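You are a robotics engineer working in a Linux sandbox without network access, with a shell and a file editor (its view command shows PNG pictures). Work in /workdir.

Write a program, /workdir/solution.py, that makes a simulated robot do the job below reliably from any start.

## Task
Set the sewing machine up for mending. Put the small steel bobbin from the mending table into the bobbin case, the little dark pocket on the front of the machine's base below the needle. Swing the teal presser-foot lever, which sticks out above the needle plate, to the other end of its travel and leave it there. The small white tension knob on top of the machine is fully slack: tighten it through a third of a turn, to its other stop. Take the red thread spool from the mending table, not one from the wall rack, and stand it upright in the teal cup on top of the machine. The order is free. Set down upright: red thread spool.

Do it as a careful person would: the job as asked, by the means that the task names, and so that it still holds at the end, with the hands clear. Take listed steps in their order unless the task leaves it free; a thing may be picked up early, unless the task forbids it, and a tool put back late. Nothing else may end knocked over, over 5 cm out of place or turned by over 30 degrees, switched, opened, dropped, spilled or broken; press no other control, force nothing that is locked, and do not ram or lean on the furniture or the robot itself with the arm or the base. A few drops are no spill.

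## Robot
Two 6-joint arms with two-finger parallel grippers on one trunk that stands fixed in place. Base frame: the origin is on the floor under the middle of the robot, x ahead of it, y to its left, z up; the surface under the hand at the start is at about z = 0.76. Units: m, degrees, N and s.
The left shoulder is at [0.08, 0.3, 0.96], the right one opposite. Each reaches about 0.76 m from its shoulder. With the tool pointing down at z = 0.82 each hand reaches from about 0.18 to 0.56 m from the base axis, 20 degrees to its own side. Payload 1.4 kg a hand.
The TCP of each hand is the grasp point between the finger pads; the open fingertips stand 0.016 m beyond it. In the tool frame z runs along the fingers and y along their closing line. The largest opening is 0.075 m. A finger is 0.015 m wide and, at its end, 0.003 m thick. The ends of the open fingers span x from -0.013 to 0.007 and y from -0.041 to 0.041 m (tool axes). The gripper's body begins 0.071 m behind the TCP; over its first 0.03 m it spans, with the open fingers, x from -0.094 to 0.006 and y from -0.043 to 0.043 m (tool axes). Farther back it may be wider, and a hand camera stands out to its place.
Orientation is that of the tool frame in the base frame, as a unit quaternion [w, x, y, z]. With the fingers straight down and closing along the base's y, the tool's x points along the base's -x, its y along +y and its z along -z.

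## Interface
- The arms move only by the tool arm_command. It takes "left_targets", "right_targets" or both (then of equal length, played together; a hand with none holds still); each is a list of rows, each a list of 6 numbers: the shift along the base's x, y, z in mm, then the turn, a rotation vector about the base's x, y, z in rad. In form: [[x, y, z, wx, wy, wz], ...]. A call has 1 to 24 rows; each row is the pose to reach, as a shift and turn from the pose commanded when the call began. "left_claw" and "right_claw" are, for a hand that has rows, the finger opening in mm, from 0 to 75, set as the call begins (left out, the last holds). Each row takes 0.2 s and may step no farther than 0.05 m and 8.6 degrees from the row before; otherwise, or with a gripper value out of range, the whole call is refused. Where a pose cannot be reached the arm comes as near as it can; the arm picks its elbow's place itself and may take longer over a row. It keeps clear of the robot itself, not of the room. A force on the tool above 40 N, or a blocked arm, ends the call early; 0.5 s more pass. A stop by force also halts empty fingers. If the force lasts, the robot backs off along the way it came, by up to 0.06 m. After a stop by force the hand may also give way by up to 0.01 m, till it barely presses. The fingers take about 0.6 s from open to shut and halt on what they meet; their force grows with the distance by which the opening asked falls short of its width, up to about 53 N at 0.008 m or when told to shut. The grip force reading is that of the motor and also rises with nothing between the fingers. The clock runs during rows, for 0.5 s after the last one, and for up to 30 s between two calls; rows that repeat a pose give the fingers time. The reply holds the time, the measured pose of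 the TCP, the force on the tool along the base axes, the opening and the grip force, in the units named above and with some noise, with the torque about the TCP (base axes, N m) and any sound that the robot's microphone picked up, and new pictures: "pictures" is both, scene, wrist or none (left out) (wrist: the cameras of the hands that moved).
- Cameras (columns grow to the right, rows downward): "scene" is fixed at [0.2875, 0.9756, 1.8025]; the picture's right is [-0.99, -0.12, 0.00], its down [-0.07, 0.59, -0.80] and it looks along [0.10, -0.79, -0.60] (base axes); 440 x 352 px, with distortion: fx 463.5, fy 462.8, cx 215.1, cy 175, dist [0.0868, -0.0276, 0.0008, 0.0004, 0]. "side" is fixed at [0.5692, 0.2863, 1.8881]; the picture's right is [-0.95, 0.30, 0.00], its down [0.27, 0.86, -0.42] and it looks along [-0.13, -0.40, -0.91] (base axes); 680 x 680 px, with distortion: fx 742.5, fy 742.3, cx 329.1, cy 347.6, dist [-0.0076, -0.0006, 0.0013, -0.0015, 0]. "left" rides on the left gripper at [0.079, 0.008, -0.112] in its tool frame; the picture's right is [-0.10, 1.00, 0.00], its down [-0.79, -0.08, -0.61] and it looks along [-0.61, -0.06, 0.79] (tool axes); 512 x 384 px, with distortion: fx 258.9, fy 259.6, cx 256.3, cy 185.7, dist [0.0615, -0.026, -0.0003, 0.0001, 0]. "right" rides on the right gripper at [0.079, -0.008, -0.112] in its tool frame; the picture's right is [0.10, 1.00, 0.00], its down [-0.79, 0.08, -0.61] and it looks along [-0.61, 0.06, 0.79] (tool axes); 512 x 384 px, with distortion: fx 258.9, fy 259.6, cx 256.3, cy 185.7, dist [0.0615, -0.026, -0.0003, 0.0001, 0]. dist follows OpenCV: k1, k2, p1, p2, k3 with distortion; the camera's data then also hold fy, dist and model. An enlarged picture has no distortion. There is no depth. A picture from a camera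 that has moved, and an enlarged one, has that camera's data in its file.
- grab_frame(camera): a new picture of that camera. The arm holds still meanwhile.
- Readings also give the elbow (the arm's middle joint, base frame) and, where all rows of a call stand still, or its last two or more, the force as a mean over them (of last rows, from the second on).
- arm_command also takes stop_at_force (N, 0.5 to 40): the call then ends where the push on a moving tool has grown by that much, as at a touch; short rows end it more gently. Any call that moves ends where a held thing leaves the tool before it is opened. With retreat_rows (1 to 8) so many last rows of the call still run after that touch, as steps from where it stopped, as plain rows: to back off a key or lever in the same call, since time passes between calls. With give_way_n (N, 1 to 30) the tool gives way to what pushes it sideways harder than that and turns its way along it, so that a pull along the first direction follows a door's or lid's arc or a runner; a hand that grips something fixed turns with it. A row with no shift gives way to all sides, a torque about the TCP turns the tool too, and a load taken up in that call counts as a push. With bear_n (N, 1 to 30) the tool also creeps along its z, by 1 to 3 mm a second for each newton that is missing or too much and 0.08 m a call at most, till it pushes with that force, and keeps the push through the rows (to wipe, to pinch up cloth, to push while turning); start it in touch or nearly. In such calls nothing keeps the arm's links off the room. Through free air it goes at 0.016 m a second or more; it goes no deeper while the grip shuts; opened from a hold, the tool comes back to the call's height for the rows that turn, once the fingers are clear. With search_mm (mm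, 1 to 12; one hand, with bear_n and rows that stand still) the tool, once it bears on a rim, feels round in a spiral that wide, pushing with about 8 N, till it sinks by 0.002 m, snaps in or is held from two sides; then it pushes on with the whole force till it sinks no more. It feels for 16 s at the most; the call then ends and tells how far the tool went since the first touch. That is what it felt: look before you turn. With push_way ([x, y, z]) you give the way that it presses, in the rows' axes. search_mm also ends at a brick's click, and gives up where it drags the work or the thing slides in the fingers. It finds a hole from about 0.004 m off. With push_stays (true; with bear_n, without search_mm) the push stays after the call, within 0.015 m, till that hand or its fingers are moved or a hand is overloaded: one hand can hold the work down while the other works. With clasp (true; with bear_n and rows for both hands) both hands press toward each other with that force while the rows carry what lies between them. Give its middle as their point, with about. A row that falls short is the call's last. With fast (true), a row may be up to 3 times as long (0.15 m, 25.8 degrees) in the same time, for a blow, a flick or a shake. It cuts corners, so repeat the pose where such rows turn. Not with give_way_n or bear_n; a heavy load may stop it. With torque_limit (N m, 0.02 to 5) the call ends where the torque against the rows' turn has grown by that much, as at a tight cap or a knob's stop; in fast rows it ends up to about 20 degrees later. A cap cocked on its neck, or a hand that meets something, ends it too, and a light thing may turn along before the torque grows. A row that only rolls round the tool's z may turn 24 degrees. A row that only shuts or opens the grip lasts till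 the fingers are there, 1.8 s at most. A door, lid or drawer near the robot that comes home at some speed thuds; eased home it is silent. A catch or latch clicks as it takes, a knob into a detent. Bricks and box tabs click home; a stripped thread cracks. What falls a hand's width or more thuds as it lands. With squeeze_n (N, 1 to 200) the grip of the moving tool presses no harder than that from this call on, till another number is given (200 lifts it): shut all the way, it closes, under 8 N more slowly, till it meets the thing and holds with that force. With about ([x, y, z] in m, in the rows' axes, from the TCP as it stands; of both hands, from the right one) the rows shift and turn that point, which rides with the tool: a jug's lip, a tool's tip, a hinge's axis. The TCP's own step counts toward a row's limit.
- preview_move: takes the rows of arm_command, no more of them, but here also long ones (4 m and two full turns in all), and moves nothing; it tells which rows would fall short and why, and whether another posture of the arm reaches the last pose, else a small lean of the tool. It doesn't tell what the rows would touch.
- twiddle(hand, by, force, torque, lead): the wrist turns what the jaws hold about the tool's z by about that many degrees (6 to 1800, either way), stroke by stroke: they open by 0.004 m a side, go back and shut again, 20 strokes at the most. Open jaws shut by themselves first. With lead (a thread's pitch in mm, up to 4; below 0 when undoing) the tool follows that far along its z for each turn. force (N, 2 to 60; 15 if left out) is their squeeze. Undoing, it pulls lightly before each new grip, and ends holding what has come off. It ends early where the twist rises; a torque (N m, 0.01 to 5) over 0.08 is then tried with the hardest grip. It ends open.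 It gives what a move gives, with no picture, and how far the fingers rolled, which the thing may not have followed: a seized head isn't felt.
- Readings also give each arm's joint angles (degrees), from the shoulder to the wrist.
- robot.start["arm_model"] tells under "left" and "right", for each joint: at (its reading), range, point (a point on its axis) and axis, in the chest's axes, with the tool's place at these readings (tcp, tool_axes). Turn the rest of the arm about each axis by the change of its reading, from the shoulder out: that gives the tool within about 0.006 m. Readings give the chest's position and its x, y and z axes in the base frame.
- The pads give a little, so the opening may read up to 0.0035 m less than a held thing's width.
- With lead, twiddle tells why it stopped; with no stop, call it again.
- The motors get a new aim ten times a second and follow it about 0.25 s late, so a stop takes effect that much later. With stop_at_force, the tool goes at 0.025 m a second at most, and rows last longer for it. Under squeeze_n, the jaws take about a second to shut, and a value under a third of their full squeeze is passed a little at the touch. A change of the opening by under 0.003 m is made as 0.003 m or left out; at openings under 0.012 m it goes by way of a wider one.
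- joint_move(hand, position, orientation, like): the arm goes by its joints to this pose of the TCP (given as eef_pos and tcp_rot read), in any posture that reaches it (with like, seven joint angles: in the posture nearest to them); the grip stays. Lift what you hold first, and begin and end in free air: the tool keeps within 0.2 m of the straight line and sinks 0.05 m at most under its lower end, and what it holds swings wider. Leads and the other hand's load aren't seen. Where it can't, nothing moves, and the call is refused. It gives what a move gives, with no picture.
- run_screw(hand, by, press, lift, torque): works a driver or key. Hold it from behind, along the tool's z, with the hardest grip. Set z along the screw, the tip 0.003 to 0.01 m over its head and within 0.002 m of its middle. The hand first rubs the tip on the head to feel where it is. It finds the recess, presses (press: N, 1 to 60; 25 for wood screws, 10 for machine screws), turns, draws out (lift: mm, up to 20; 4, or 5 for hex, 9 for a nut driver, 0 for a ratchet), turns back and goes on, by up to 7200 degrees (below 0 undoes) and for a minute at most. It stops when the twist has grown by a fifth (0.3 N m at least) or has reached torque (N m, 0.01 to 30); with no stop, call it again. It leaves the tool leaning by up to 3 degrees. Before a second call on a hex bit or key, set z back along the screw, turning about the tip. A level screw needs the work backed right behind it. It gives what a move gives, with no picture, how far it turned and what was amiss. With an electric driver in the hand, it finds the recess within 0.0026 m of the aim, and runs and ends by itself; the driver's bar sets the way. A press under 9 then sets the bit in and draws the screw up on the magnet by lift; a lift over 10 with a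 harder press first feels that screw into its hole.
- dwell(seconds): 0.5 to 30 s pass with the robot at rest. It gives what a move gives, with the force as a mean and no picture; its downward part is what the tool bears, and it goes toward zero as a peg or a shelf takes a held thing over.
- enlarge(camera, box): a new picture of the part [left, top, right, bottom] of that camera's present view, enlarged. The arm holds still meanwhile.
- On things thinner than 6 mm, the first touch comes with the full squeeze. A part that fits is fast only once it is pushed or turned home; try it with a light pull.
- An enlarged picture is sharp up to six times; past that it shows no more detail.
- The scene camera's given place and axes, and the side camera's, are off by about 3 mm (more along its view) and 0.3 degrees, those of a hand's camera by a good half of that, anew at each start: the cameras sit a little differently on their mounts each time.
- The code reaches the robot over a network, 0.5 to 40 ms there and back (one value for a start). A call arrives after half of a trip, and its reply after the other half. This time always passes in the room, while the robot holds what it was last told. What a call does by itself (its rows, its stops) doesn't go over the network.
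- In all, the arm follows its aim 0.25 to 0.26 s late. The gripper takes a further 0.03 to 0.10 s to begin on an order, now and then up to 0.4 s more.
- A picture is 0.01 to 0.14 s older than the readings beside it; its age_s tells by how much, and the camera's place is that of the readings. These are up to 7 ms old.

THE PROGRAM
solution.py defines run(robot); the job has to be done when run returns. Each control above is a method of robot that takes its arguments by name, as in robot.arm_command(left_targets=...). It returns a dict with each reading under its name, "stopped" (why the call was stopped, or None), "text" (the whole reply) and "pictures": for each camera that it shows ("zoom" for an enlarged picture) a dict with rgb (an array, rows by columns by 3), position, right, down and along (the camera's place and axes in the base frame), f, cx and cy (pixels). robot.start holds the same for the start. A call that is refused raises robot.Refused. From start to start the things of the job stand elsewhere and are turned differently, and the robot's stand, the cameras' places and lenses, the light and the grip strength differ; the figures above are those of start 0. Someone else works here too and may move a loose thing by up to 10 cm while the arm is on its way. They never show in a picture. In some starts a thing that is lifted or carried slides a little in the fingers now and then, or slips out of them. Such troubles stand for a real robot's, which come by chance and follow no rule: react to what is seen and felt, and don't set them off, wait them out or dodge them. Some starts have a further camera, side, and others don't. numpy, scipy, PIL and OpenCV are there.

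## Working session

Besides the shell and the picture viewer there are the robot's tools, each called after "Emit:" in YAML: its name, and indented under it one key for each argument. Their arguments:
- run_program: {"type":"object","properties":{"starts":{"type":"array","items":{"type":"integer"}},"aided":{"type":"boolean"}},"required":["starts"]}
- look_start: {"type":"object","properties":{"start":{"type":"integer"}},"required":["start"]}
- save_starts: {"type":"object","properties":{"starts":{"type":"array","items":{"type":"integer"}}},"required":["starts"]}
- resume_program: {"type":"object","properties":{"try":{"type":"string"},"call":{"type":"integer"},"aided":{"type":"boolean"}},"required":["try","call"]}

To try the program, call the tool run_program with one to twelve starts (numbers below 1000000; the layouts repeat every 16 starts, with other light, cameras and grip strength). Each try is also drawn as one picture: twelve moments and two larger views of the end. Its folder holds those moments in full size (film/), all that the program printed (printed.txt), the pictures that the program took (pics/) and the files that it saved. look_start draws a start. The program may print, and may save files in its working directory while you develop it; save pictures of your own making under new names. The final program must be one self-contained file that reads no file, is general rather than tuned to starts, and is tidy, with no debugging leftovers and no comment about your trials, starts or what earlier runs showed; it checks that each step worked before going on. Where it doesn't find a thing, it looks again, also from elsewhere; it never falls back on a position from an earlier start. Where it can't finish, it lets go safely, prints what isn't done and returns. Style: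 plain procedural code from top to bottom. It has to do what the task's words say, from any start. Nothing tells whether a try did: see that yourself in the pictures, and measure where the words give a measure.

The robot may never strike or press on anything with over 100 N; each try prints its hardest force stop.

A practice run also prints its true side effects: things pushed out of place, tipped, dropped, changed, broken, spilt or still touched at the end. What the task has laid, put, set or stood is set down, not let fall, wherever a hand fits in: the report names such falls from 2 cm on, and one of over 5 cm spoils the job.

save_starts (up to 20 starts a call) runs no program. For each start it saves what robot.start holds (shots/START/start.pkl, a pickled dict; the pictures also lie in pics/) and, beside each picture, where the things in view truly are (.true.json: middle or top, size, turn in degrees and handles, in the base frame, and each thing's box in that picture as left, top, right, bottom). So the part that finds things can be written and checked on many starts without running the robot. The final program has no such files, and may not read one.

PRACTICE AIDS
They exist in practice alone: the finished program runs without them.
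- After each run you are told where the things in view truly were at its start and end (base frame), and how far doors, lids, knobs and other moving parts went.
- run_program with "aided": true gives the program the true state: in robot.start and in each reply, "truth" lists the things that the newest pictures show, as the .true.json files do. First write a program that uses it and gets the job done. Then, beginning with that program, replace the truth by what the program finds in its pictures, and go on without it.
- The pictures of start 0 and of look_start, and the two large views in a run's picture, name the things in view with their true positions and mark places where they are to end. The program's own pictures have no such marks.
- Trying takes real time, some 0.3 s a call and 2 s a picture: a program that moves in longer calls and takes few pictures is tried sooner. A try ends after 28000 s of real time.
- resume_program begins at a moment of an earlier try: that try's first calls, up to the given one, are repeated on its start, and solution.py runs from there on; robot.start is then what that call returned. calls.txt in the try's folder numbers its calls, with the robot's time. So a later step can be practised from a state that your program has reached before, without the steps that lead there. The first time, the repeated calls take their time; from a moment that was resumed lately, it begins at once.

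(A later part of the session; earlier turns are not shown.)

```bash
cd /workdir && ls src && wc -l src/* && cat solution.py | sed -n 1,420p
```

```text
a_geometry.py
b_vision.py
c_arm.py
d_motion.py
e_table.py
f_job.py
g_things.py
  170 src/a_geometry.py
  218 src/b_vision.py
  164 src/c_arm.py
  145 src/d_motion.py
  122 src/e_table.py
  199 src/f_job.py
  342 src/g_things.py
 1360 total
"""Set the sewing machine up for mending.

All places are given in the machine's frame, in metres: the origin is on the table under the
middle of the machine's base, x points from its front to its back, y to its needle end, z up.
The arms' readings are some way off, so each hand camera keeps matching the machine's outline
and from that tells where its hand truly is.
"""
from types import SimpleNamespace as Record

import cv2
import numpy as np
from scipy.spatial import ConvexHull
from scipy.spatial.transform import Rotation


class Trouble(Exception):
    """A step cannot go on as planned."""


# ---------------------------------------------------------------- geometry

UP = np.array([0.0, 0.0, 1.0])
inverse = np.linalg.inv
length = np.linalg.norm


def frame(position=(0, 0, 0), turn=(0, 0, 0)):
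    pose = np.eye(4)
    pose[:3, :3] = cv2.Rodrigues(np.array(turn, float))[0]
    pose[:3, 3] = position
    return pose


def apply(pose, points):
    return np.asarray(points) @ pose[:3, :3].T + pose[:3, 3]


def difference(goal, pose):
    """Shift and rotation vector that lead from pose to goal."""
    turn = Rotation.from_matrix(goal[:3, :3] @ pose[:3, :3].T).as_rotvec()
    return np.r_[goal[:3, 3] - pose[:3, 3], turn]


def shifted(pose, shift, turn=(0, 0, 0)):
    result = frame(turn=turn) @ pose
    result[:3, 3] = pose[:3, 3] + shift
    return result


def hand_pose(place, yaw, tilt, point=(0, 0, 0)):
    """Tool pose with level jaws that brings a point of the tool to a place.

    The fingers point down at tilt 0 and level at tilt 90, towards the heading yaw (degrees).
    """
    pose = frame(place, np.radians(yaw) * UP) @ frame(turn=(0, np.radians(180 - tilt), 0))
    return pose @ frame(-np.array(point))


def rounded(x0, x1, y0, y1, radius=0.0):
    """Corner points of a rounded rectangle."""
    centres = [(x1 - radius, y1 - radius), (x0 + radius, y1 - radius),
               (x0 + radius, y0 + radius), (x1 - radius, y0 + radius)]
    angles = np.linspace(0, np.pi / 2, 7 if radius else 1)
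    return np.array([(x + radius * np.cos(a + k * np.pi / 2), y + radius * np.sin(a + k * np.pi / 2))
                     for k, (x, y) in enumerate(centres) for a in angles])


def circle(x, y, radius):
    angles = np.arange(28) * np.pi / 14
    return np.c_[x + radius * np.cos(angles), y + radius * np.sin(angles)]


def solid(axis, *sections):
    """Corner points in metres of a convex body, from (level, section) pairs in millimetres."""
    return np.vstack([np.insert(section, axis, level, axis=1) for level, section in sections]) / 1000


def prism(axis, low, high, section):
    return solid(axis, (low, section), (high, section))


def faces(bodies):
    return [ConvexHull(body).equations for body in bodies]


# ---------------------------------------------------------------- the things of the job
# A shape is a convex body and the colour channel in which it stands out from what is around it.

TABLE_HEIGHT = 0.76
ROBOT_STAND = np.array([[-0.2, -0.46, 0.7], [0.165, 0.46, 0.9]])
KNOB = np.array([0.010, 0.060, 0.290])
KNOB_HEIGHT = 0.024
CUP_FLOOR = np.array([0.020, -0.090, 0.294])
CUP_DEPTH = 0.018
CASE_FLOOR = np.array([-0.105, 0.146, 0.034])
CASE_DEPTH = 0.013
LEVER_PIVOT = np.array([0.0, 0.102, 0.188])
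LEVER_LENGTH = 0.080
LEVER_TRAVEL = 35.0
POINTER_SLACK, POINTER_TIGHT = 60.0, -60.0

CASE = prism(2, 32.3, 45.6, rounded(-121.3, -88.7, 130.3, 161.6, 8.5))
MACHINE = [
    ("any", CASE),
    ("dark", solid(2, (45.9, rounded(-118.7, -91.3, 131.8, 160.1, 7.5)))),
    ("teal", solid(0, (-48.1, rounded(-50, 160, 236, 262)))),
    ("teal", solid(2, (290.5, rounded(3.3, 36.7, -106.7, -73.3, 10.5)),
                   (296.5, rounded(-0.55, 40.55, -110.55, -69.45, 14.4)),
                   (311.6, rounded(-0.55, 40.55, -110.55, -69.45, 14.4)))),
    ("teal", prism(0, -60, -70, circle(-125, 140, 19.4))),
    ("teal", solid(1, (-195, circle(10, 240, 39.3)), (-209, circle(10, 240, 39.3)),
                   (-214.8, circle(10, 240, 33.4)))),
    ("red", solid(0, (-92.8, rounded(-158.4, -141.6, 24.4, 47.9)))),
    ("green", prism(0, -46.2, -42.6, rounded(137.5, 158.5, 172.5, 187.5, 2))),
    ("dark", solid(2, (70.5, rounded(-49.7, 40.5, 99.8, 185)))),
    ("plain", solid(2, (1.7, rounded(-90, 90, -195, 195, 24.5)), (62, rounded(-90, 90, -195, 195, 24.5)),
                    (70, rounded(-85.5, 85.5, -190.5, 190.5, 20)))),
    ("seam", np.array([[-0.0904, -0.165, 0.0139], [-0.0904, 0.165, 0.0139]])),
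]
MACHINE_BOXES = [prism(2, 4, 68, rounded(-86, 86, -188, 188)), prism(2, 60, 205, rounded(-55, 65, -180, -70)),
                 prism(2, 205, 281, rounded(-45, 60, -175, 165)), prism(2, 205, 289, rounded(-37, 55, -175, 160)),
                 prism(2, 160, 205, rounded(-38, 55, 118, 168))]
MACHINE_BLOCKS = faces(MACHINE_BOXES)
FITTINGS = [CASE, prism(2, 135, 195, rounded(-92, 0, 90, 114)), prism(2, 118, 162, rounded(-72, -50, -147, -103))]
PADDLE = [("teal", prism(2, -3.4, 3.4, rounded(-91.7, -68.6, -9.4, 9.4, 3)))]


def disc(channel, low, high, radius):
    return channel, prism(2, low, high, circle(0, 0, radius))


SPOOL_BODY = [disc("red", 5.1, 50.7, 13.5), disc("any", 50.7, 55.2, 14.75), disc("any", 0.5, 5.1, 14.75)]
BOBBIN_BODY = [disc("any", 10.6, 11.7, 10.17), disc("any", 1.1, 10.6, 8.98), disc("any", 0, 1.1, 10.17)]
BOBBIN_FACES = [disc(channel, level, level + 0.05, radius)
                for level in (11.65, 0) for channel, radius in (("any", 10.17), ("dark", 2.8))]
TIP = (0.006, 0, 0.016)
HAND_CAMERA = solid(0, (-10, rounded(-15, 15, -170, -140)), (95, rounded(-22, 22, -140, -100)))

# spot: height and radius of the thing's coloured part; axle: height of its axis when it lies;
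# table_tilt: the most tilt of the hand at which the hand's camera stays off the table;
# rights_from: the most lean from which the thing comes to stand by itself.
SPOOL = Record(name="red spool", colour="red", height=0.055, radius=0.015, axle=0.0143, spot=(0.025, 0.013),
               shapes=SPOOL_BODY, blocks=faces(body for _, body in SPOOL_BODY),
               grip_height=0.040, grip_point=(0, 0, 0.003), opening=0.060, widths=(0.020, 0.060),
               table_tilt=62, rights_from=22, floor=CUP_FLOOR, depth=CUP_DEPTH, seated_shapes=SPOOL_BODY[:2],
               holder=faces([prism(2, -4, 20, rounded(-20, 20, -20, 20))]))
BOBBIN = Record(name="bobbin", colour="grey", height=0.0117, radius=0.0103, axle=0.009, spot=(0.012, 0.0103),
                shapes=BOBBIN_BODY + BOBBIN_FACES, blocks=faces(body for _, body in BOBBIN_BODY),
                grip_height=0.005, grip_point=TIP, opening=0.045, widths=(0.006, 0.023),
                table_tilt=48, rights_from=45, floor=CASE_FLOOR, depth=CASE_DEPTH, seated_shapes=BOBBIN_FACES[:2],
                holder=[])


def bulk(thing, margin):
    """The hull of a loose thing with a margin round it."""
    return prism(2, -1000 * margin, 1000 * (thing.height + margin), circle(0, 0, 1000 * (thing.radius + margin)))


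def finger_tips(gap):
    """The ends of both fingers in the tool frame."""
    tip = solid(2, (16, rounded(-5, 6, 0, 2.5)), (-8, rounded(-25, 6, 1.5, 6.5)))
    return [("dark", (tip + [0, gap / 2, 0]) * [1, side, 1]) for side in (-1, 1)]


def gripper_bodies(gap):
    """Generous hulls of the fingers and the palm in the tool frame."""
    finger = solid(2, (18, rounded(-7, 7, -1.2, 4)), (-8, rounded(-27, 8, 0, 8)),
                   (-58, rounded(-90, 8, 2, 34)), (-68, rounded(-90, 8, 2, 34)))
    palm = prism(2, -60, -75, rounded(-90, 12, -60, 60))
    return [(finger + [0, gap / 2, 0]) * [1, side, 1] for side in (-1, 1)] + [palm]


# ---------------------------------------------------------------- pictures and outline matching

RANDOM = np.random.default_rng(0)


def project(picture, points):
    """Pixels of points that are given in the camera's frame."""
    return points[..., :2] / np.maximum(points[..., 2:], 1e-3) * picture.focal + picture.centre


def sample(image, pixels):
    pixels = np.atleast_2d(pixels[..., 0]), np.atleast_2d(pixels[..., 1])
    return cv2.remap(image, pixels[0].astype("f4"), pixels[1].astype("f4"), cv2.INTER_LINEAR,
                     borderMode=cv2.BORDER_REPLICATE)


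def white_point(image):
    """The colour that pale things have in a picture; the table's wood is warmer than they are."""
    some = image[::4, ::4].reshape(-1, 3) + 1
    red, green, blue = np.log(some).T
    warmth, light = red - blue, some.mean(1)
    pale = (np.abs(warmth) < 0.45) & (np.abs(green - (red + blue) / 2) < 0.1) & (light > 0.8 * light.mean())
    if pale.mean() < 0.03:
        return np.full(3, 1.3 * light.mean())
    coolest = np.quantile(warmth[pale], 0.02 / pale.mean())
    return np.median(some[pale & (warmth < coolest + 0.25)], 0)


def colour_channels(rgb):
    """Layers in which each kind of shape stands out, whatever the camera's brightness and colour cast."""
    image = cv2.GaussianBlur(rgb.astype("f4"), (0, 0), 0.8)
    red, green, blue = cv2.split(image * (160 / white_point(image)).astype("f4"))
    light = (red + green + blue) / 3
    return {"teal": np.clip(np.minimum((green + blue) / 2 - red, 2 * (green - red)), 0, None),
            "red": np.clip(red - green - 1.3 * np.abs(green - blue), 0, None),
            "green": 1.5 * np.clip(green - np.maximum(red, blue), 0, None),
            "plain": -np.abs((green + blue) / 2 - red),
            "dark": -light, "seam": light, "any": cv2.merge([light, red - blue])}


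def prepare(raw):
    """An undistorted picture with its camera's data; blind marks pixels that are not to be used."""
    rgb = raw["rgb"]
    height, width = rgb.shape[:2]
    focal, centre = np.array([raw["f"], raw.get("fy", raw["f"])]), np.array([raw["cx"], raw["cy"]])
    blind = np.zeros((height, width), "f4")
    if raw.get("dist") is not None:
        lens = np.array([[focal[0], 0, centre[0]], [0, focal[1], centre[1]], [0, 0, 1]])
        u, v = cv2.initUndistortRectifyMap(lens, np.array(raw["dist"], float), None, lens,
                                           (width, height), cv2.CV_32FC1)
        rgb = cv2.remap(rgb, u, v, cv2.INTER_CUBIC, borderMode=cv2.BORDER_REPLICATE)
        blind[(u < 1) | (v < 1) | (u > width - 2) | (v > height - 2)] = 1
    blind[[0, 1, -2, -1], :] = blind[:, [0, 1, -2, -1]] = 1
    pose = frame(raw["position"])
    pose[:3, :3] = Rotation.from_matrix(np.c_[raw["right"], raw["down"], raw["along"]]).as_matrix()
    return Record(focal=focal, centre=centre, pose=pose, blind=blind, channels=colour_channels(rgb))


def cover(picture, view, bodies, margin=0):
    """The pixels that convex bodies cover; view leads from their frame to the camera's."""
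    mask = np.zeros(picture.blind.shape, "u1")
    for body in bodies:
        points = apply(view, body)
        if (points[:, 2] > 0.01).sum() > 2:
            pixels = np.clip(project(picture, points[points[:, 2] > 0.01]), -9000, 9000)
            cv2.fillConvexPoly(mask, cv2.convexHull(pixels.round().astype("i4")), 1)
    return cv2.dilate(mask, np.ones((2 * margin + 1,) * 2, "u1")).astype("f4")


def blinded(picture, mask):
    return Record(**dict(vars(picture), blind=np.maximum(picture.blind, mask)))


def behind_blocks(eye, points, blocks):
    """Which points are hidden from the eye by convex blocks that are given by their faces."""
    hidden = np.zeros(len(points), bool)
    for planes in blocks:
        slopes = (eye - points) @ planes[:, :3].T + 1e-12
        cuts = -(points @ planes[:, :3].T + planes[:, 3] + 0.0002) / slopes
        hidden |= np.where(slopes < 0, cuts, 0).max(1).clip(0) < np.where(slopes > 0, cuts, 1).min(1).clip(None, 1)
    return hidden


def outline(picture, view, shapes, blocks, spacing=6.0, border=0):
    """Points along the shapes' silhouettes: (channel, points, outward normals in the picture).

    Flat shapes that are seen edge-on and thin end faces that are turned away are left out.
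    """
    eye = inverse(view)[:3, 3]
    size = np.array(picture.blind.shape[::-1])
    result = []
    for channel, body in shapes:
        towards = np.clip(eye, body.min(0), body.max(0)) - eye
        flat = np.ptp(body, axis=0) == 0
        if length(towards) < 0.005 or (flat.sum() == 1 and abs(towards[flat][0]) < 0.2 * length(towards)):
            continue
        if 0 < np.ptp(body[:, 2]) < 0.0001 and behind_blocks(eye, body.mean(0)[None], blocks)[0]:
            continue
        ring = body
        if len(body) > 2:
            across = np.linalg.svd(towards[None])[2][1]
            axes = np.array([across, np.cross(towards / length(towards), across)])
            seen = (body - eye) @ axes.T / ((body - eye) @ towards)[:, None]
            hull = cv2.convexHull((seen * 100).astype("f4"), returnPoints=False)[:, 0]
            ring = body[np.r_[hull, hull[0]]]
        run = np.r_[0, np.cumsum(length(np.diff(ring, axis=0), axis=1))]
        along = np.linspace(0, run[-1], 500)
        points = np.array([np.interp(along, run, column) for column in ring.T]).T
        in_camera = apply(view, points)
        pixels = project(picture, in_camera)
        steps = np.diff(pixels, axis=0)
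        usable = (in_camera[1:, 2] > 0.03) & (np.abs(pixels[1:] - size / 2) < size / 2 + border).all(1)
        usable &= ~behind_blocks(eye, points[1:], blocks)
        if not border:
            usable &= sample(picture.blind, pixels[1:])[0] == 0
        travelled = np.cumsum(length(steps, axis=1) * usable)
        chosen = np.flatnonzero(np.diff(travelled // np.clip(travelled[-1] / 16, 2.0, spacing))) + 1
        if len(chosen):
            normals = steps[chosen][:, ::-1] * [1, -1] / length(steps[chosen], axis=1)[:, None]
            result.append((channel, (points[chosen] + points[chosen + 1]) / 2, normals))
    return result


def contrast(fall):
    """A channel's fall across an edge; a channel of two layers counts a change either way."""
    return length(fall, axis=2) if fall.ndim == 3 else fall


def find_edges(picture, channel, pixels, normals, reach):
    """The best edge within reach along each normal, and whether it is a clear one."""
    offsets = np.arange(-reach - 2, reach + 2.01, 0.5)
    lines = pixels[:, None] + offsets[None, :, None] * normals[:, None]
    aside = normals[:, None, ::-1] * [1.5, -1.5]
    profile = sum(sample(picture.channels[channel], lines + k * aside) for k in (-1, 0, 1)) / 3
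    if channel == "seam":
        strength, least = np.minimum(profile[:, :-6], profile[:, 6:]) - profile[:, 3:-3], 3
    else:
        strength, least = contrast(profile[:, :-6] - profile[:, 6:]), 8
    offsets = offsets[3:-3]
    best = np.argmax((strength * (1 - 0.4 * (offsets / reach) ** 2))[:, 1:-1], 1) + 1
    for _ in range(3):
        before, peak, after = (strength[np.arange(len(best)), best + k] for k in (-1, 0, 1))
        best = np.clip(best + (after > peak) - (before > peak), 1, len(offsets) - 2)
    before, peak, after = (strength[np.arange(len(best)), best + k] for k in (-1, 0, 1))
    fine = np.clip((before - after) / np.minimum(before - 2 * peak + after, -1e-6), -1, 1) / 4
    found = pixels + (offsets[best] + fine)[:, None] * normals
    clear = (peak > least) & (peak >= before) & (peak >= after) & (sample(picture.blind, found)[0] == 0)
    return found, clear


def twists(view_of, values):
    """How the shapes shift and turn in their own frame with each of the values."""
    back = inverse(view_of(values))
    return np.array([difference(back @ view_of(values + 1e-5 * unit), np.eye(4)) / 1e-5
                     for unit in np.eye(len(values))]).T


def search_widely(picture, shapes, blocks, view_of, mean, covariance, tries):
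    """Likely values, found by scoring random guesses against ever less blurred edges."""
    view = view_of(mean)
    parts = outline(picture, view, [s for s in shapes if s[0] != "seam"], blocks, 10.0, 80)
    root = np.linalg.cholesky(covariance)
    twist = twists(view_of, mean) @ root
    basis = np.linalg.svd(twist, full_matrices=False)[2]
    guesses = RANDOM.standard_normal((tries, len(basis))) * 1.2
    for blur, spread in ((7, 0.25), (4, 0.1), (2, 0.04), (1.2, 0.0)):
        moves = guesses @ basis @ twist.T
        turns = view[:3, :3] @ Rotation.from_rotvec(moves[:, 3:]).as_matrix()
        shifts = apply(view, moves[:, :3])
        score, slopes = -0.3 * (guesses ** 2).sum(1), {}
        for channel, points, normals in parts:
            if channel not in slopes:
                soft = cv2.GaussianBlur(picture.channels[channel], (0, 0), blur)
                slopes[channel] = [cv2.Sobel(soft, -1, *way) * blur / 96 for way in ((1, 0), (0, 1))]
            pixels = project(picture, points @ turns.transpose(0, 2, 1) + shifts[:, None])
            fall = -sum(np.einsum("gp...,p->gp...", sample(slope, pixels), normal)
                        for slope, normal in zip(slopes[channel], normals.T))
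            seen = np.clip(contrast(fall), 0, 1) * (1 - sample(picture.blind, pixels))
            score += seen.sum(1) * (1.0 if channel in ("teal", "red", "green") else 0.4)
        best = guesses[np.argsort(-score)[:60]]
        guesses = np.vstack([best, np.repeat(best, 40, 0) + spread * RANDOM.standard_normal((2400, len(basis)))])
    return mean + root @ (best[0] @ basis)


def match(picture, shapes, blocks, view_of, mean, covariance, tries=0, reach=8):
    """Update a belief about some values so that the shapes, seen by view_of(values), fit the picture.

    The result tells how many outline points lie on an edge (hits) and which share of all they are.
    """
    values = search_widely(picture, shapes, blocks, view_of, mean, covariance, tries) if tries else mean
    twist = twists(view_of, values)
    prior = information = inverse(covariance)
    hits = total = 0
    for reach in (reach, 0.6 * reach + 1, 3.0, 3.0):
        view = view_of(values)
        parts = outline(picture, view, shapes, blocks)
        if not parts:
            break
        edges = [find_edges(picture, channel, project(picture, apply(view, points)), normals, reach)
                 for channel, points, normals in parts]
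        points, normals = (np.vstack([part[k] for part in parts]) for k in (1, 2))
        found, clear = (np.concatenate([edge[k] for edge in edges]) for k in (0, 1))
        for _ in range(4):
            view = view_of(values)
            seen = apply(view, points)
            miss = ((found - project(picture, seen)) * normals).sum(1)
            scale = picture.focal[0] / np.maximum(seen[:, 2], 0.02)
            slope = np.c_[normals, -(normals * seen[:, :2]).sum(1) / seen[:, 2]] * scale[:, None]
            slope = slope @ view[:3, :3]
            jacobian = np.c_[slope, np.cross(points, slope)] @ twist
            weight = clear / (1 + (3 * miss / reach) ** 2) ** 2 / (0.8 + (0.0004 * scale) ** 2)
            information = prior + jacobian.T @ (jacobian * weight[:, None])
            values = values + np.linalg.solve(information, jacobian.T @ (weight * miss) - prior @ (values - mean))
        hits, total = (clear & (np.abs(miss) < 1.0 + 0.0002 * scale)).sum(), len(miss)
    return Record(values=values, covariance=inverse(information), hits=hits, share=hits / max(total, 1),
                  surprise=np.sqrt((values - mean) @ prior @ (values - mean)))


# ---------------------------------------------------------------- where an arm truly is
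# An arm's belief holds the errors of its readings: joint offsets, flex under the arm's weight,
# the place of its base, its camera's mount, and a play in the joints that changes as it moves.

OFFSET, FLEX, BASE, MOUNT, PLAY = slice(0, 6), slice(6, 12), slice(12, 15), slice(15, 21), slice(21, 27)
THING = slice(27, 30)
PLAY_SPREAD = np.radians([0.2, 0.1, 0.15, 0.2, 0.2, 0.15])
LINK_MASSES = np.array([1.4, 1.0, 0.45, 0.35, 0.6])
FRICTION_LAG = np.radians([0.22, 0.65, 0.5, 0.45, 0.35, 0.3])


def chain(arm, angles):
    """The tool's pose and the joints' points and axes, in the base frame."""
    pose, points, axes = np.eye(4), [], []
    for point, axis, turn in zip(arm.points, arm.axes, angles - arm.rest):
        points.append(apply(pose, point))
        axes.append(pose[:3, :3] @ axis)
        step = frame(turn=axis * turn)
        step[:3, 3] = point - step[:3, :3] @ point
        pose = pose @ step
    return pose @ arm.tool, np.array(points), np.array(axes)


def tool_jacobian(arm, angles):
    pose, points, axes = chain(arm, angles)
    return np.vstack([np.cross(axes, pose[:3, 3] - points).T, axes.T])


def base_pose(arm, angles, belief):
    """Where the tool truly is in the base frame when the joints read these angles."""
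```

```bash
cd /workdir && sed -n 420,800p solution.py
```

```text
    """Where the tool truly is in the base frame when the joints read these angles."""
    tool, points, axes = chain(arm, angles)
    centres = np.array([(points[1] + points[2]) / 2, (points[2] + points[3]) / 2, points[4], points[5],
                        apply(tool, (-0.04, 0, -0.085))])
    carried = np.triu(np.ones((6, 5)), -1) * LINK_MASSES
    levers = carried @ centres - carried.sum(1)[:, None] * points
    torques = 9.81 * (levers[:, 0] * axes[:, 1] - levers[:, 1] * axes[:, 0])
    errors = belief[OFFSET] + belief[PLAY] + belief[FLEX] * torques
    return frame(belief[BASE]) @ chain(arm, angles + errors)[0]


def tool_pose(arm, belief=None):
    """Where the tool truly is in the machine's frame."""
    return inverse(arm.machine) @ base_pose(arm, arm.angles, arm.belief if belief is None else belief)


def solve(arm, pose_of, goal, angles):
    """Joint angles near the given ones at which pose_of gives the goal, or None."""
    for _ in range(40):
        miss = difference(goal, pose_of(angles))
        if length(miss) < 2e-5:
            return angles
        step = np.linalg.lstsq(tool_jacobian(arm, angles), miss, rcond=1e-3)[0]
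        angles = angles + step / max(1, np.abs(step).max() / 0.3)
    return None


def posture(arm, goal, angles=None):
    """The readings at which the tool is at a goal in the machine's frame; None if out of easy reach."""
    angles = solve(arm, lambda q: base_pose(arm, q, arm.belief), arm.machine @ goal,
                   arm.angles if angles is None else angles)
    low, high = np.minimum(arm.limits[:, 0], arm.angles - 0.005), np.maximum(arm.limits[:, 1], arm.angles + 0.005)
    return None if angles is None or (angles < low).any() or (angles > high).any() else angles


def take_readings(arm, reply):
    """Note the arm's readings; the farther it has moved, the less is known of the play in its joints."""
    w, x, y, z = reply[arm.side + "_tcp_rot"]
    arm.read_pose = frame(reply[arm.side + "_eef_pos"], Rotation.from_quat([x, y, z, w]).as_rotvec())
    arm.gap = reply[arm.side + "_finger_gap"]
    coarse = np.radians(reply[arm.side + "_joint angles"])[arm.joints]
    fine = solve(arm, lambda q: chain(arm, q)[0], arm.read_pose, coarse)
    angles = coarse if fine is None else fine
    keep = np.ones(len(arm.belief))
    keep[PLAY] = 0.97 * np.exp(-np.abs(angles - arm.angles).max() / np.radians(12))
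    arm.angles, arm.belief, arm.covariance = angles, arm.belief * keep, arm.covariance * np.outer(keep, keep)
    arm.covariance[PLAY, PLAY] += np.diag((1 - keep[PLAY] ** 2) * PLAY_SPREAD ** 2)


def new_arm(robot, side, machine):
    """The record of an arm: its model, its state and what is believed about its errors."""
    start, model = robot.start, robot.start["arm_model"][side]
    chest = frame(start["chest position"], Rotation.from_matrix(np.transpose(start["chest axes"])).as_rotvec())
    joints = np.flatnonzero(length(model["axis"], axis=1) > 0.5)
    axes = np.array(model["axis"])[joints] @ chest[:3, :3].T
    limits = np.radians(np.array(model["range"])[joints] + [4, -4])
    limits[2, 0] = np.radians(26)
    belief = np.zeros(30)
    belief[OFFSET], belief[FLEX] = np.radians([[0, -2, 0.8, 0, 0, 0], [0, 0.07, 0.14, 0.42, 0, 0]])
    spread = np.r_[np.radians([1.2, 1.2, 1.2, 4, 2.5, 3, 0.01, 0.04, 0.06, 0.15, 0.3, 0.3]), [0.006] * 3,
                   0.0015, 0.0015, 0.0025, [0.003] * 3, PLAY_SPREAD, [1] * 3]
    arm = Record(robot=robot, side=side, machine=machine, joints=joints, limits=limits,
                 points=apply(chest, np.array(model["point"])[joints]), axes=axes / length(axes, axis=1)[:, None],
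                 rest=np.radians(model["at"])[joints], angles=np.radians(model["at"])[joints],
                 tool=chest @ frame(model["tcp"], Rotation.from_matrix(np.transpose(model["tool_axes"])).as_rotvec()),
                 belief=belief, covariance=np.diag(spread ** 2), lag=np.array([-FRICTION_LAG, FRICTION_LAG]),
                 way=np.zeros(6), lead=np.zeros(6), was_stopped=False, load=None, obstacles=[], other=None)
    take_readings(arm, start)
    arm.command = arm.read_pose
    arm.rest_pose = shifted(arm.read_pose, (-0.05, 0, 0.1), (0, -0.35, 0))
    # In the arm's first pose the place of the TCP is read about right, whatever the offsets are.
    arm.belief[BASE] = difference(arm.read_pose, base_pose(arm, arm.angles, arm.belief))[:3]
    coupling = np.eye(30)
    coupling[BASE, OFFSET] = -tool_jacobian(arm, arm.angles)[:3]
    arm.covariance = coupling @ arm.covariance @ coupling.T
    return arm


def camera_view(arm, picture, belief):
    """The transform from the machine's frame to that of the hand's camera."""
    return inverse(tool_pose(arm, belief) @ camera_mount(arm, picture, belief))


def camera_mount(arm, picture, belief):
    return inverse(arm.read_pose) @ picture.pose @ frame(belief[MOUNT][:3], belief[MOUNT][3:])


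def without_gripper(arm, picture, more=()):
    bodies = gripper_bodies(arm.gap) + list(more)
    return blinded(picture, cover(picture, inverse(camera_mount(arm, picture, arm.belief)), bodies, 1))


def find_fingers(arm, picture):
    """Learn from the open fingers' outline how the camera sits on the hand."""
    fit = match(picture, finger_tips(arm.gap), [], lambda belief: inverse(camera_mount(arm, picture, belief)),
                arm.belief, arm.covariance)
    if fit.hits >= 14 and fit.surprise < 5:
        arm.belief, arm.covariance = fit.values, fit.covariance


def find_machine(arm, picture, tries=0):
    """Learn from the machine's outline where the hand is; tells whether it was seen clearly."""
    held = [apply(arm.load.pose, bulk(arm.load.thing, 0.003))] if arm.load else []
    fit = match(without_gripper(arm, picture, held), MACHINE, MACHINE_BLOCKS,
                lambda belief: camera_view(arm, picture, belief), arm.belief, arm.covariance, tries)
    clear = fit.hits >= (60 if tries else 15) and fit.share > (0.4 if tries else 0.3) and fit.surprise < 6
    if clear:
        arm.belief, arm.covariance = fit.values, fit.covariance
    return clear


def find_load(arm, picture):
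    """Learn from its outline how the held thing sits between the fingers, even if it has slid."""
    thing, view = arm.load.thing, inverse(camera_mount(arm, picture, arm.belief))
    picture = without_gripper(arm, picture) if thing is SPOOL else picture
    grip = apply(arm.load.pose, thing.grip_height * UP)

    def pose_of(values):
        return frame(grip + values[:3], values[3:]) @ frame(-grip) @ arm.load.pose

    def fit_within(shift, turn, tries):
        return match(picture, thing.shapes, thing.blocks, lambda values: view @ pose_of(values), np.zeros(6),
                     np.diag([shift, 0.001, shift, 0.015, turn, 0.015]) ** 2, tries, 6)

    fit = fit_within(0.0015, 0.02, 2000)
    if fit.share < 0.75:
        wide = fit_within(0.005, 0.15, 12000)
        fit = wide if wide.share > fit.share + 0.1 else fit
    arm.load.seen = fit.share > 0.5 and fit.hits >= 15
    if arm.load.seen:
        arm.load.pose = pose_of(fit.values)


# ---------------------------------------------------------------- moving and looking

def play(arm, commands, **options):
    """Send tool poses to the arm as rows."""
    for first in range(0, len(commands), 24):
        part = commands[first:first + 24]
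        rows = [(difference(pose, arm.command) * np.repeat([1000, 1], 3)).tolist() for pose in part]
        reply = arm.robot.arm_command(**{arm.side + "_targets": rows}, **options)
        take_readings(arm, reply)
        arm.command = part[-1]
        if reply["stopped"]:
            arm.command, arm.was_stopped = chain(arm, arm.angles + arm.lead)[0], True
            raise Trouble(f"the {arm.side} arm was stopped: {reply['stopped']}")


def renew_command(arm):
    """After a stop the commanded pose is only roughly known, so give the arm a definite one, in free air."""
    x, y, z, w = Rotation.from_matrix(arm.command[:3, :3]).as_quat()
    like = np.zeros(7)
    like[arm.joints] = np.degrees(arm.angles)
    take_readings(arm, arm.robot.joint_move(hand=arm.side, position=arm.command[:3, 3].tolist(),
                                            orientation=[w, x, y, z], like=like.tolist()))
    arm.was_stopped = False


def follow(arm, postures, free=True):
    """Lead the joints through postures, each commanded ahead by what its friction holds it back.

    A joint that goes on the same way keeps its present lead; one that turns back gets the usual one.
    """
    path = np.array([arm.angles] + postures)
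    way, commands = arm.way.copy(), []
    for row in range(1, len(path)):
        for joint, ahead in enumerate((path[row:] - path[row - 1]).T):
            moving = ahead[np.abs(ahead) > np.radians(0.1)]
            way[joint] = np.sign(moving[0]) if len(moving) else way[joint]
        usual = (arm.lag[0] * (1 - way) + arm.lag[1] * (1 + way)) / 2
        lead = np.where(way == arm.way, arm.lead, usual)
        commands.append(chain(arm, path[row] + lead)[0])
    arm.way, arm.lead = way, usual
    play(arm, commands + 2 * commands[-1:])
    if free:
        unusual = np.clip(lead + path[-1] - arm.angles - usual, -0.012, 0.012)
        arm.lead = usual + unusual
        for joint in np.flatnonzero(way * (arm.angles - path[max(0, len(path) - 5)]) > 0.025):
            arm.lag[int(way[joint] > 0), joint] += 0.3 * unusual[joint]


def way_points(start, goal, step):
    """Poses along the straight line from start to goal, about a step apart."""
    change = difference(goal, start)
    count = int(max(length(change[:3]), 0.25 * length(change[3:])) / step) + 1
    return [shifted(start, change[:3] * part, change[3:] * part) for part in np.arange(1, count + 1) / count]


def plan(arm, goals, step=0.025):
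    """The postures along straight lines through the goals, or None if one is out of reach."""
    postures = [arm.angles]
    for start, goal in zip([tool_pose(arm)] + goals, goals):
        for pose in way_points(start, goal, step):
            postures.append(posture(arm, pose, postures[-1]))
            if postures[-1] is None:
                return None
    return postures[1:]


def move(arm, *goals, step=0.025, free=True):
    postures = plan(arm, list(goals), step)
    if postures is None:
        raise Trouble(f"the {arm.side} arm does not reach")
    follow(arm, postures, free)


def travel(arm, goal):
    """Go to a goal through free air: straight if the arm can, else by turning its joints evenly."""
    end = posture(arm, goal, arm.rest)
    if plan(arm, [goal]) is None and end is not None:
        count = int(np.abs(end - arm.angles).sum() / np.radians(4)) + 2
        follow(arm, list(np.linspace(arm.angles, end, count)[1:]))
    else:
        move(arm, goal)


def settle(arm, goal, point=(0, 0, 0), tolerance=0.001, axes=(1, 1, 1)):
    """Bring a point of the tool to where the goal has it, mostly by the light joints of the wrist."""
    for _ in range(6):
        pose = tool_pose(arm)
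        miss = np.r_[(apply(goal, point) - apply(pose, point)) * axes, difference(goal, pose)[3:]]
        if length(miss[:3]) < tolerance:
            break
        jacobian = np.kron(np.eye(2), arm.machine[:3, :3].T) @ tool_jacobian(arm, arm.angles)
        jacobian[:3] += np.cross(jacobian[3:].T, pose[:3, :3] @ point).T
        weights = np.r_[axes, 0.02, 0.02, 0.02]
        effort = np.diag([0.04, 0.12, 0.08, 0.01, 0.01, 0.03])
        change = np.linalg.lstsq(np.vstack([jacobian * weights[:, None], effort]),
                                 np.r_[miss * weights, np.zeros(6)], rcond=None)[0]
        follow(arm, [arm.angles + change * part for part in (0.5, 1)])


def set_grip(arm, opening, squeeze=200):
    """Open or shut the fingers (metres) while the arm holds still; gives the gap they come to."""
    play(arm, [arm.command] * 7, squeeze_n=squeeze, **{arm.side + "_claw": 1000 * opening})
    return arm.gap


def snapshot(robot, camera):
    return prepare(robot.grab_frame(camera=camera)["pictures"][camera])


def close_up(robot, camera, picture, point, radius):
    """An enlargement round a point that is given in the frame of the picture's camera."""
    size = np.array(picture.blind.shape[::-1])
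    half = size / size[1] * np.clip(radius * picture.focal[0] / max(point[2], 0.02), size[1] / 10, size[1] / 2.2)
    middle = np.clip(project(picture, point), half, size - half)
    box = np.r_[middle - half, middle + half].round().astype(int).tolist()
    return prepare(robot.enlarge(camera=camera, box=box)["pictures"]["zoom"])


def look(arm, tries=0):
    """Take a picture with the hand's camera and learn from the machine in it where the hand is."""
    picture = snapshot(arm.robot, arm.side)
    picture.placed = find_machine(arm, picture, tries)
    return picture


def look_closer(arm, picture, place, radius):
    point = apply(camera_view(arm, picture, arm.belief), place)
    closer = close_up(arm.robot, arm.side, picture, point, radius)
    find_machine(arm, closer)
    return closer


def fixed_cameras(robot):
    return [camera for camera in ("side", "scene") if camera in robot.start["pictures"]]


def view_from(arm, camera):
    """A new picture from the hand's or a fixed camera, and the transform from the machine's frame to its own."""
    if camera == arm.side:
        picture = look(arm)
        return picture, camera_view(arm, picture, arm.belief)
    picture = snapshot(arm.robot, camera)
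    return picture, inverse(picture.pose) @ arm.machine


# ---------------------------------------------------------------- finding loose things on the table

CELL = 0.002
TABLE_GRID = np.stack(np.meshgrid(np.arange(-0.36, -0.07, CELL), np.arange(-0.36, 0.41, CELL), [0.0],
                                  indexing="ij"), -1)[:, :, 0]


def coloured(picture, colour):
    """The pixels that are red, grey or white."""
    light = picture.channels["seam"] + 5
    if colour == "red":
        return picture.channels["red"] > 0.4 * light
    return (-picture.channels["plain"] < 0.22 * light) & (light > (135 if colour == "white" else 30))


def spots(picture, view, colour, height, radius, least):
    """Places on the table over which a round spot of a colour lies at that height, the clearest first."""
    pixels = project(picture, apply(view, TABLE_GRID + height * UP))
    machine = cover(picture, view, [body for _, body in MACHINE] + [CASE + 0.01 * UP], 1)
    seen = 1 - sample(np.maximum(picture.blind, machine), pixels)
    found = sample(coloured(picture, colour).astype("f4"), pixels) * seen
    span = np.arange(-15, 16) * CELL / radius
    distance = np.hypot(*np.meshgrid(span, span))
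    inner, ring = distance < 0.85, abs(distance - 1.55) < 0.25
    inner_found, inner_seen, ring_found, ring_seen = (cv2.filter2D(image, -1, kernel / kernel.sum())
                                                      for kernel in (inner, ring) for image in (found, seen))
    score = inner_found / (inner_seen + 0.01) - ring_found / (ring_seen + 0.01)
    score = cv2.GaussianBlur(score * (inner_seen > 0.7) * (ring_seen > 0.4), (0, 0), 1)
    peaks = (score > least) & (score == cv2.dilate(score, np.ones((21, 21), "u1")))
    return TABLE_GRID[peaks][np.argsort(-score[peaks])]


def on_table(thing, lying, values):
    """The pose of a thing on the table, from the x and y of its middle and, if it lies, its heading."""
    if not lying:
        return frame((values[0], values[1], 0))
    middle = frame((values[0], values[1], thing.axle), values[2] * UP) @ frame(turn=(0, np.pi / 2, 0))
    return middle @ frame(-thing.height / 2 * UP)


def arm_bodies(arm):
    """Rough hulls of an arm's links and of its gripper in the machine's frame."""
    tool, points, _ = chain(arm, arm.angles)
    ends = apply(inverse(arm.machine), np.vstack([points, apply(tool, (-0.02, 0, -0.12))]))
    girth = solid(2, (-50, circle(0, 0, 35)), (0, circle(0, 0, 60)), (50, circle(0, 0, 35)))
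    links = [np.vstack([start + girth, end + girth]) for start, end in zip(ends, ends[1:])]
    return links + [apply(tool_pose(arm), body) for body in gripper_bodies(arm.gap) + [HAND_CAMERA]]


def without_robot(arm, camera, picture, view):
    if camera == arm.side:
        return without_gripper(arm, picture)
    return blinded(picture, cover(picture, view, arm_bodies(arm) + arm_bodies(arm.other), 2))


def sightings(arm, camera, picture, view, thing):
    """How well the thing's outline, standing or lying, fits enlargements of the likely spots."""
    for place in spots(picture, view, thing.colour, *thing.spot, 0.4)[:4]:
        closer = close_up(arm.robot, camera, picture, apply(view, place + thing.spot[0] * UP), 0.06)
        closer_view = inverse(closer.pose) @ picture.pose @ view
        closer = without_robot(arm, camera, closer, closer_view)
        spread = np.diag([0.3 * thing.height, 0.3 * thing.height, 0.25]) ** 2
        for lying, angle in [(False, 0)] + [(True, angle) for angle in np.arange(6) * np.pi / 6]:
            fit = match(closer, thing.shapes, thing.blocks, lambda values: closer_view @ on_table(thing, lying, values),
                        place + angle * UP, spread, 3000, 5)
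            if fit.hits >= 20:
                yield Record(share=fit.share - 0.1 * lying, lying=lying, values=fit.values)
                if fit.share > 0.8 and not lying:
                    return


def other_things(picture, view, own_body):
    """The boxes of the spools and bobbins that a picture shows besides the given body."""
    picture = blinded(picture, cover(picture, view, [own_body], 1))
    return [[spot - other.radius * (1 - UP), spot + other.radius * (1 - UP) + other.height * UP]
            for other, colour in ((SPOOL, "white"), (BOBBIN, "grey"))
            for spot in spots(picture, view, colour, other.height, other.radius, 0.7)]


def survey(arm, thing):
    """Look over the table for a thing, from several places if need be, and note what else stands about.

    Gives the best sighting, or None if the thing is not to be seen.
    """
    sign = 1 if arm.side == "left" else -1
    best, shown = Record(share=0), []
    for y, yaw in ((0.13, 0), (0.0, -20), (0.23, 0), (-0.1, -30), (0.08, 25)):
        pose = hand_pose((-0.26, sign * y + 0.02, 0.2), sign * yaw, 15)
        if best.share > 0.7 or plan(arm, [pose]) is None:
            continue
        move(arm, pose)
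        for camera in [arm.side] + fixed_cameras(arm.robot):
            picture, view = view_from(arm, camera)
            picture = without_robot(arm, camera, picture, view)
            shown.append((picture, view))
            if best.share < 0.75:
                best = max([best, *sightings(arm, camera, picture, view, thing)], key=lambda seen: seen.share)
    if best.share < 0.52:
        return None
    body = apply(on_table(thing, best.lying, best.values), bulk(thing, 0.008))
    arm.obstacles = [box for picture, view in shown for box in other_things(picture, view, body)]
    return best
```

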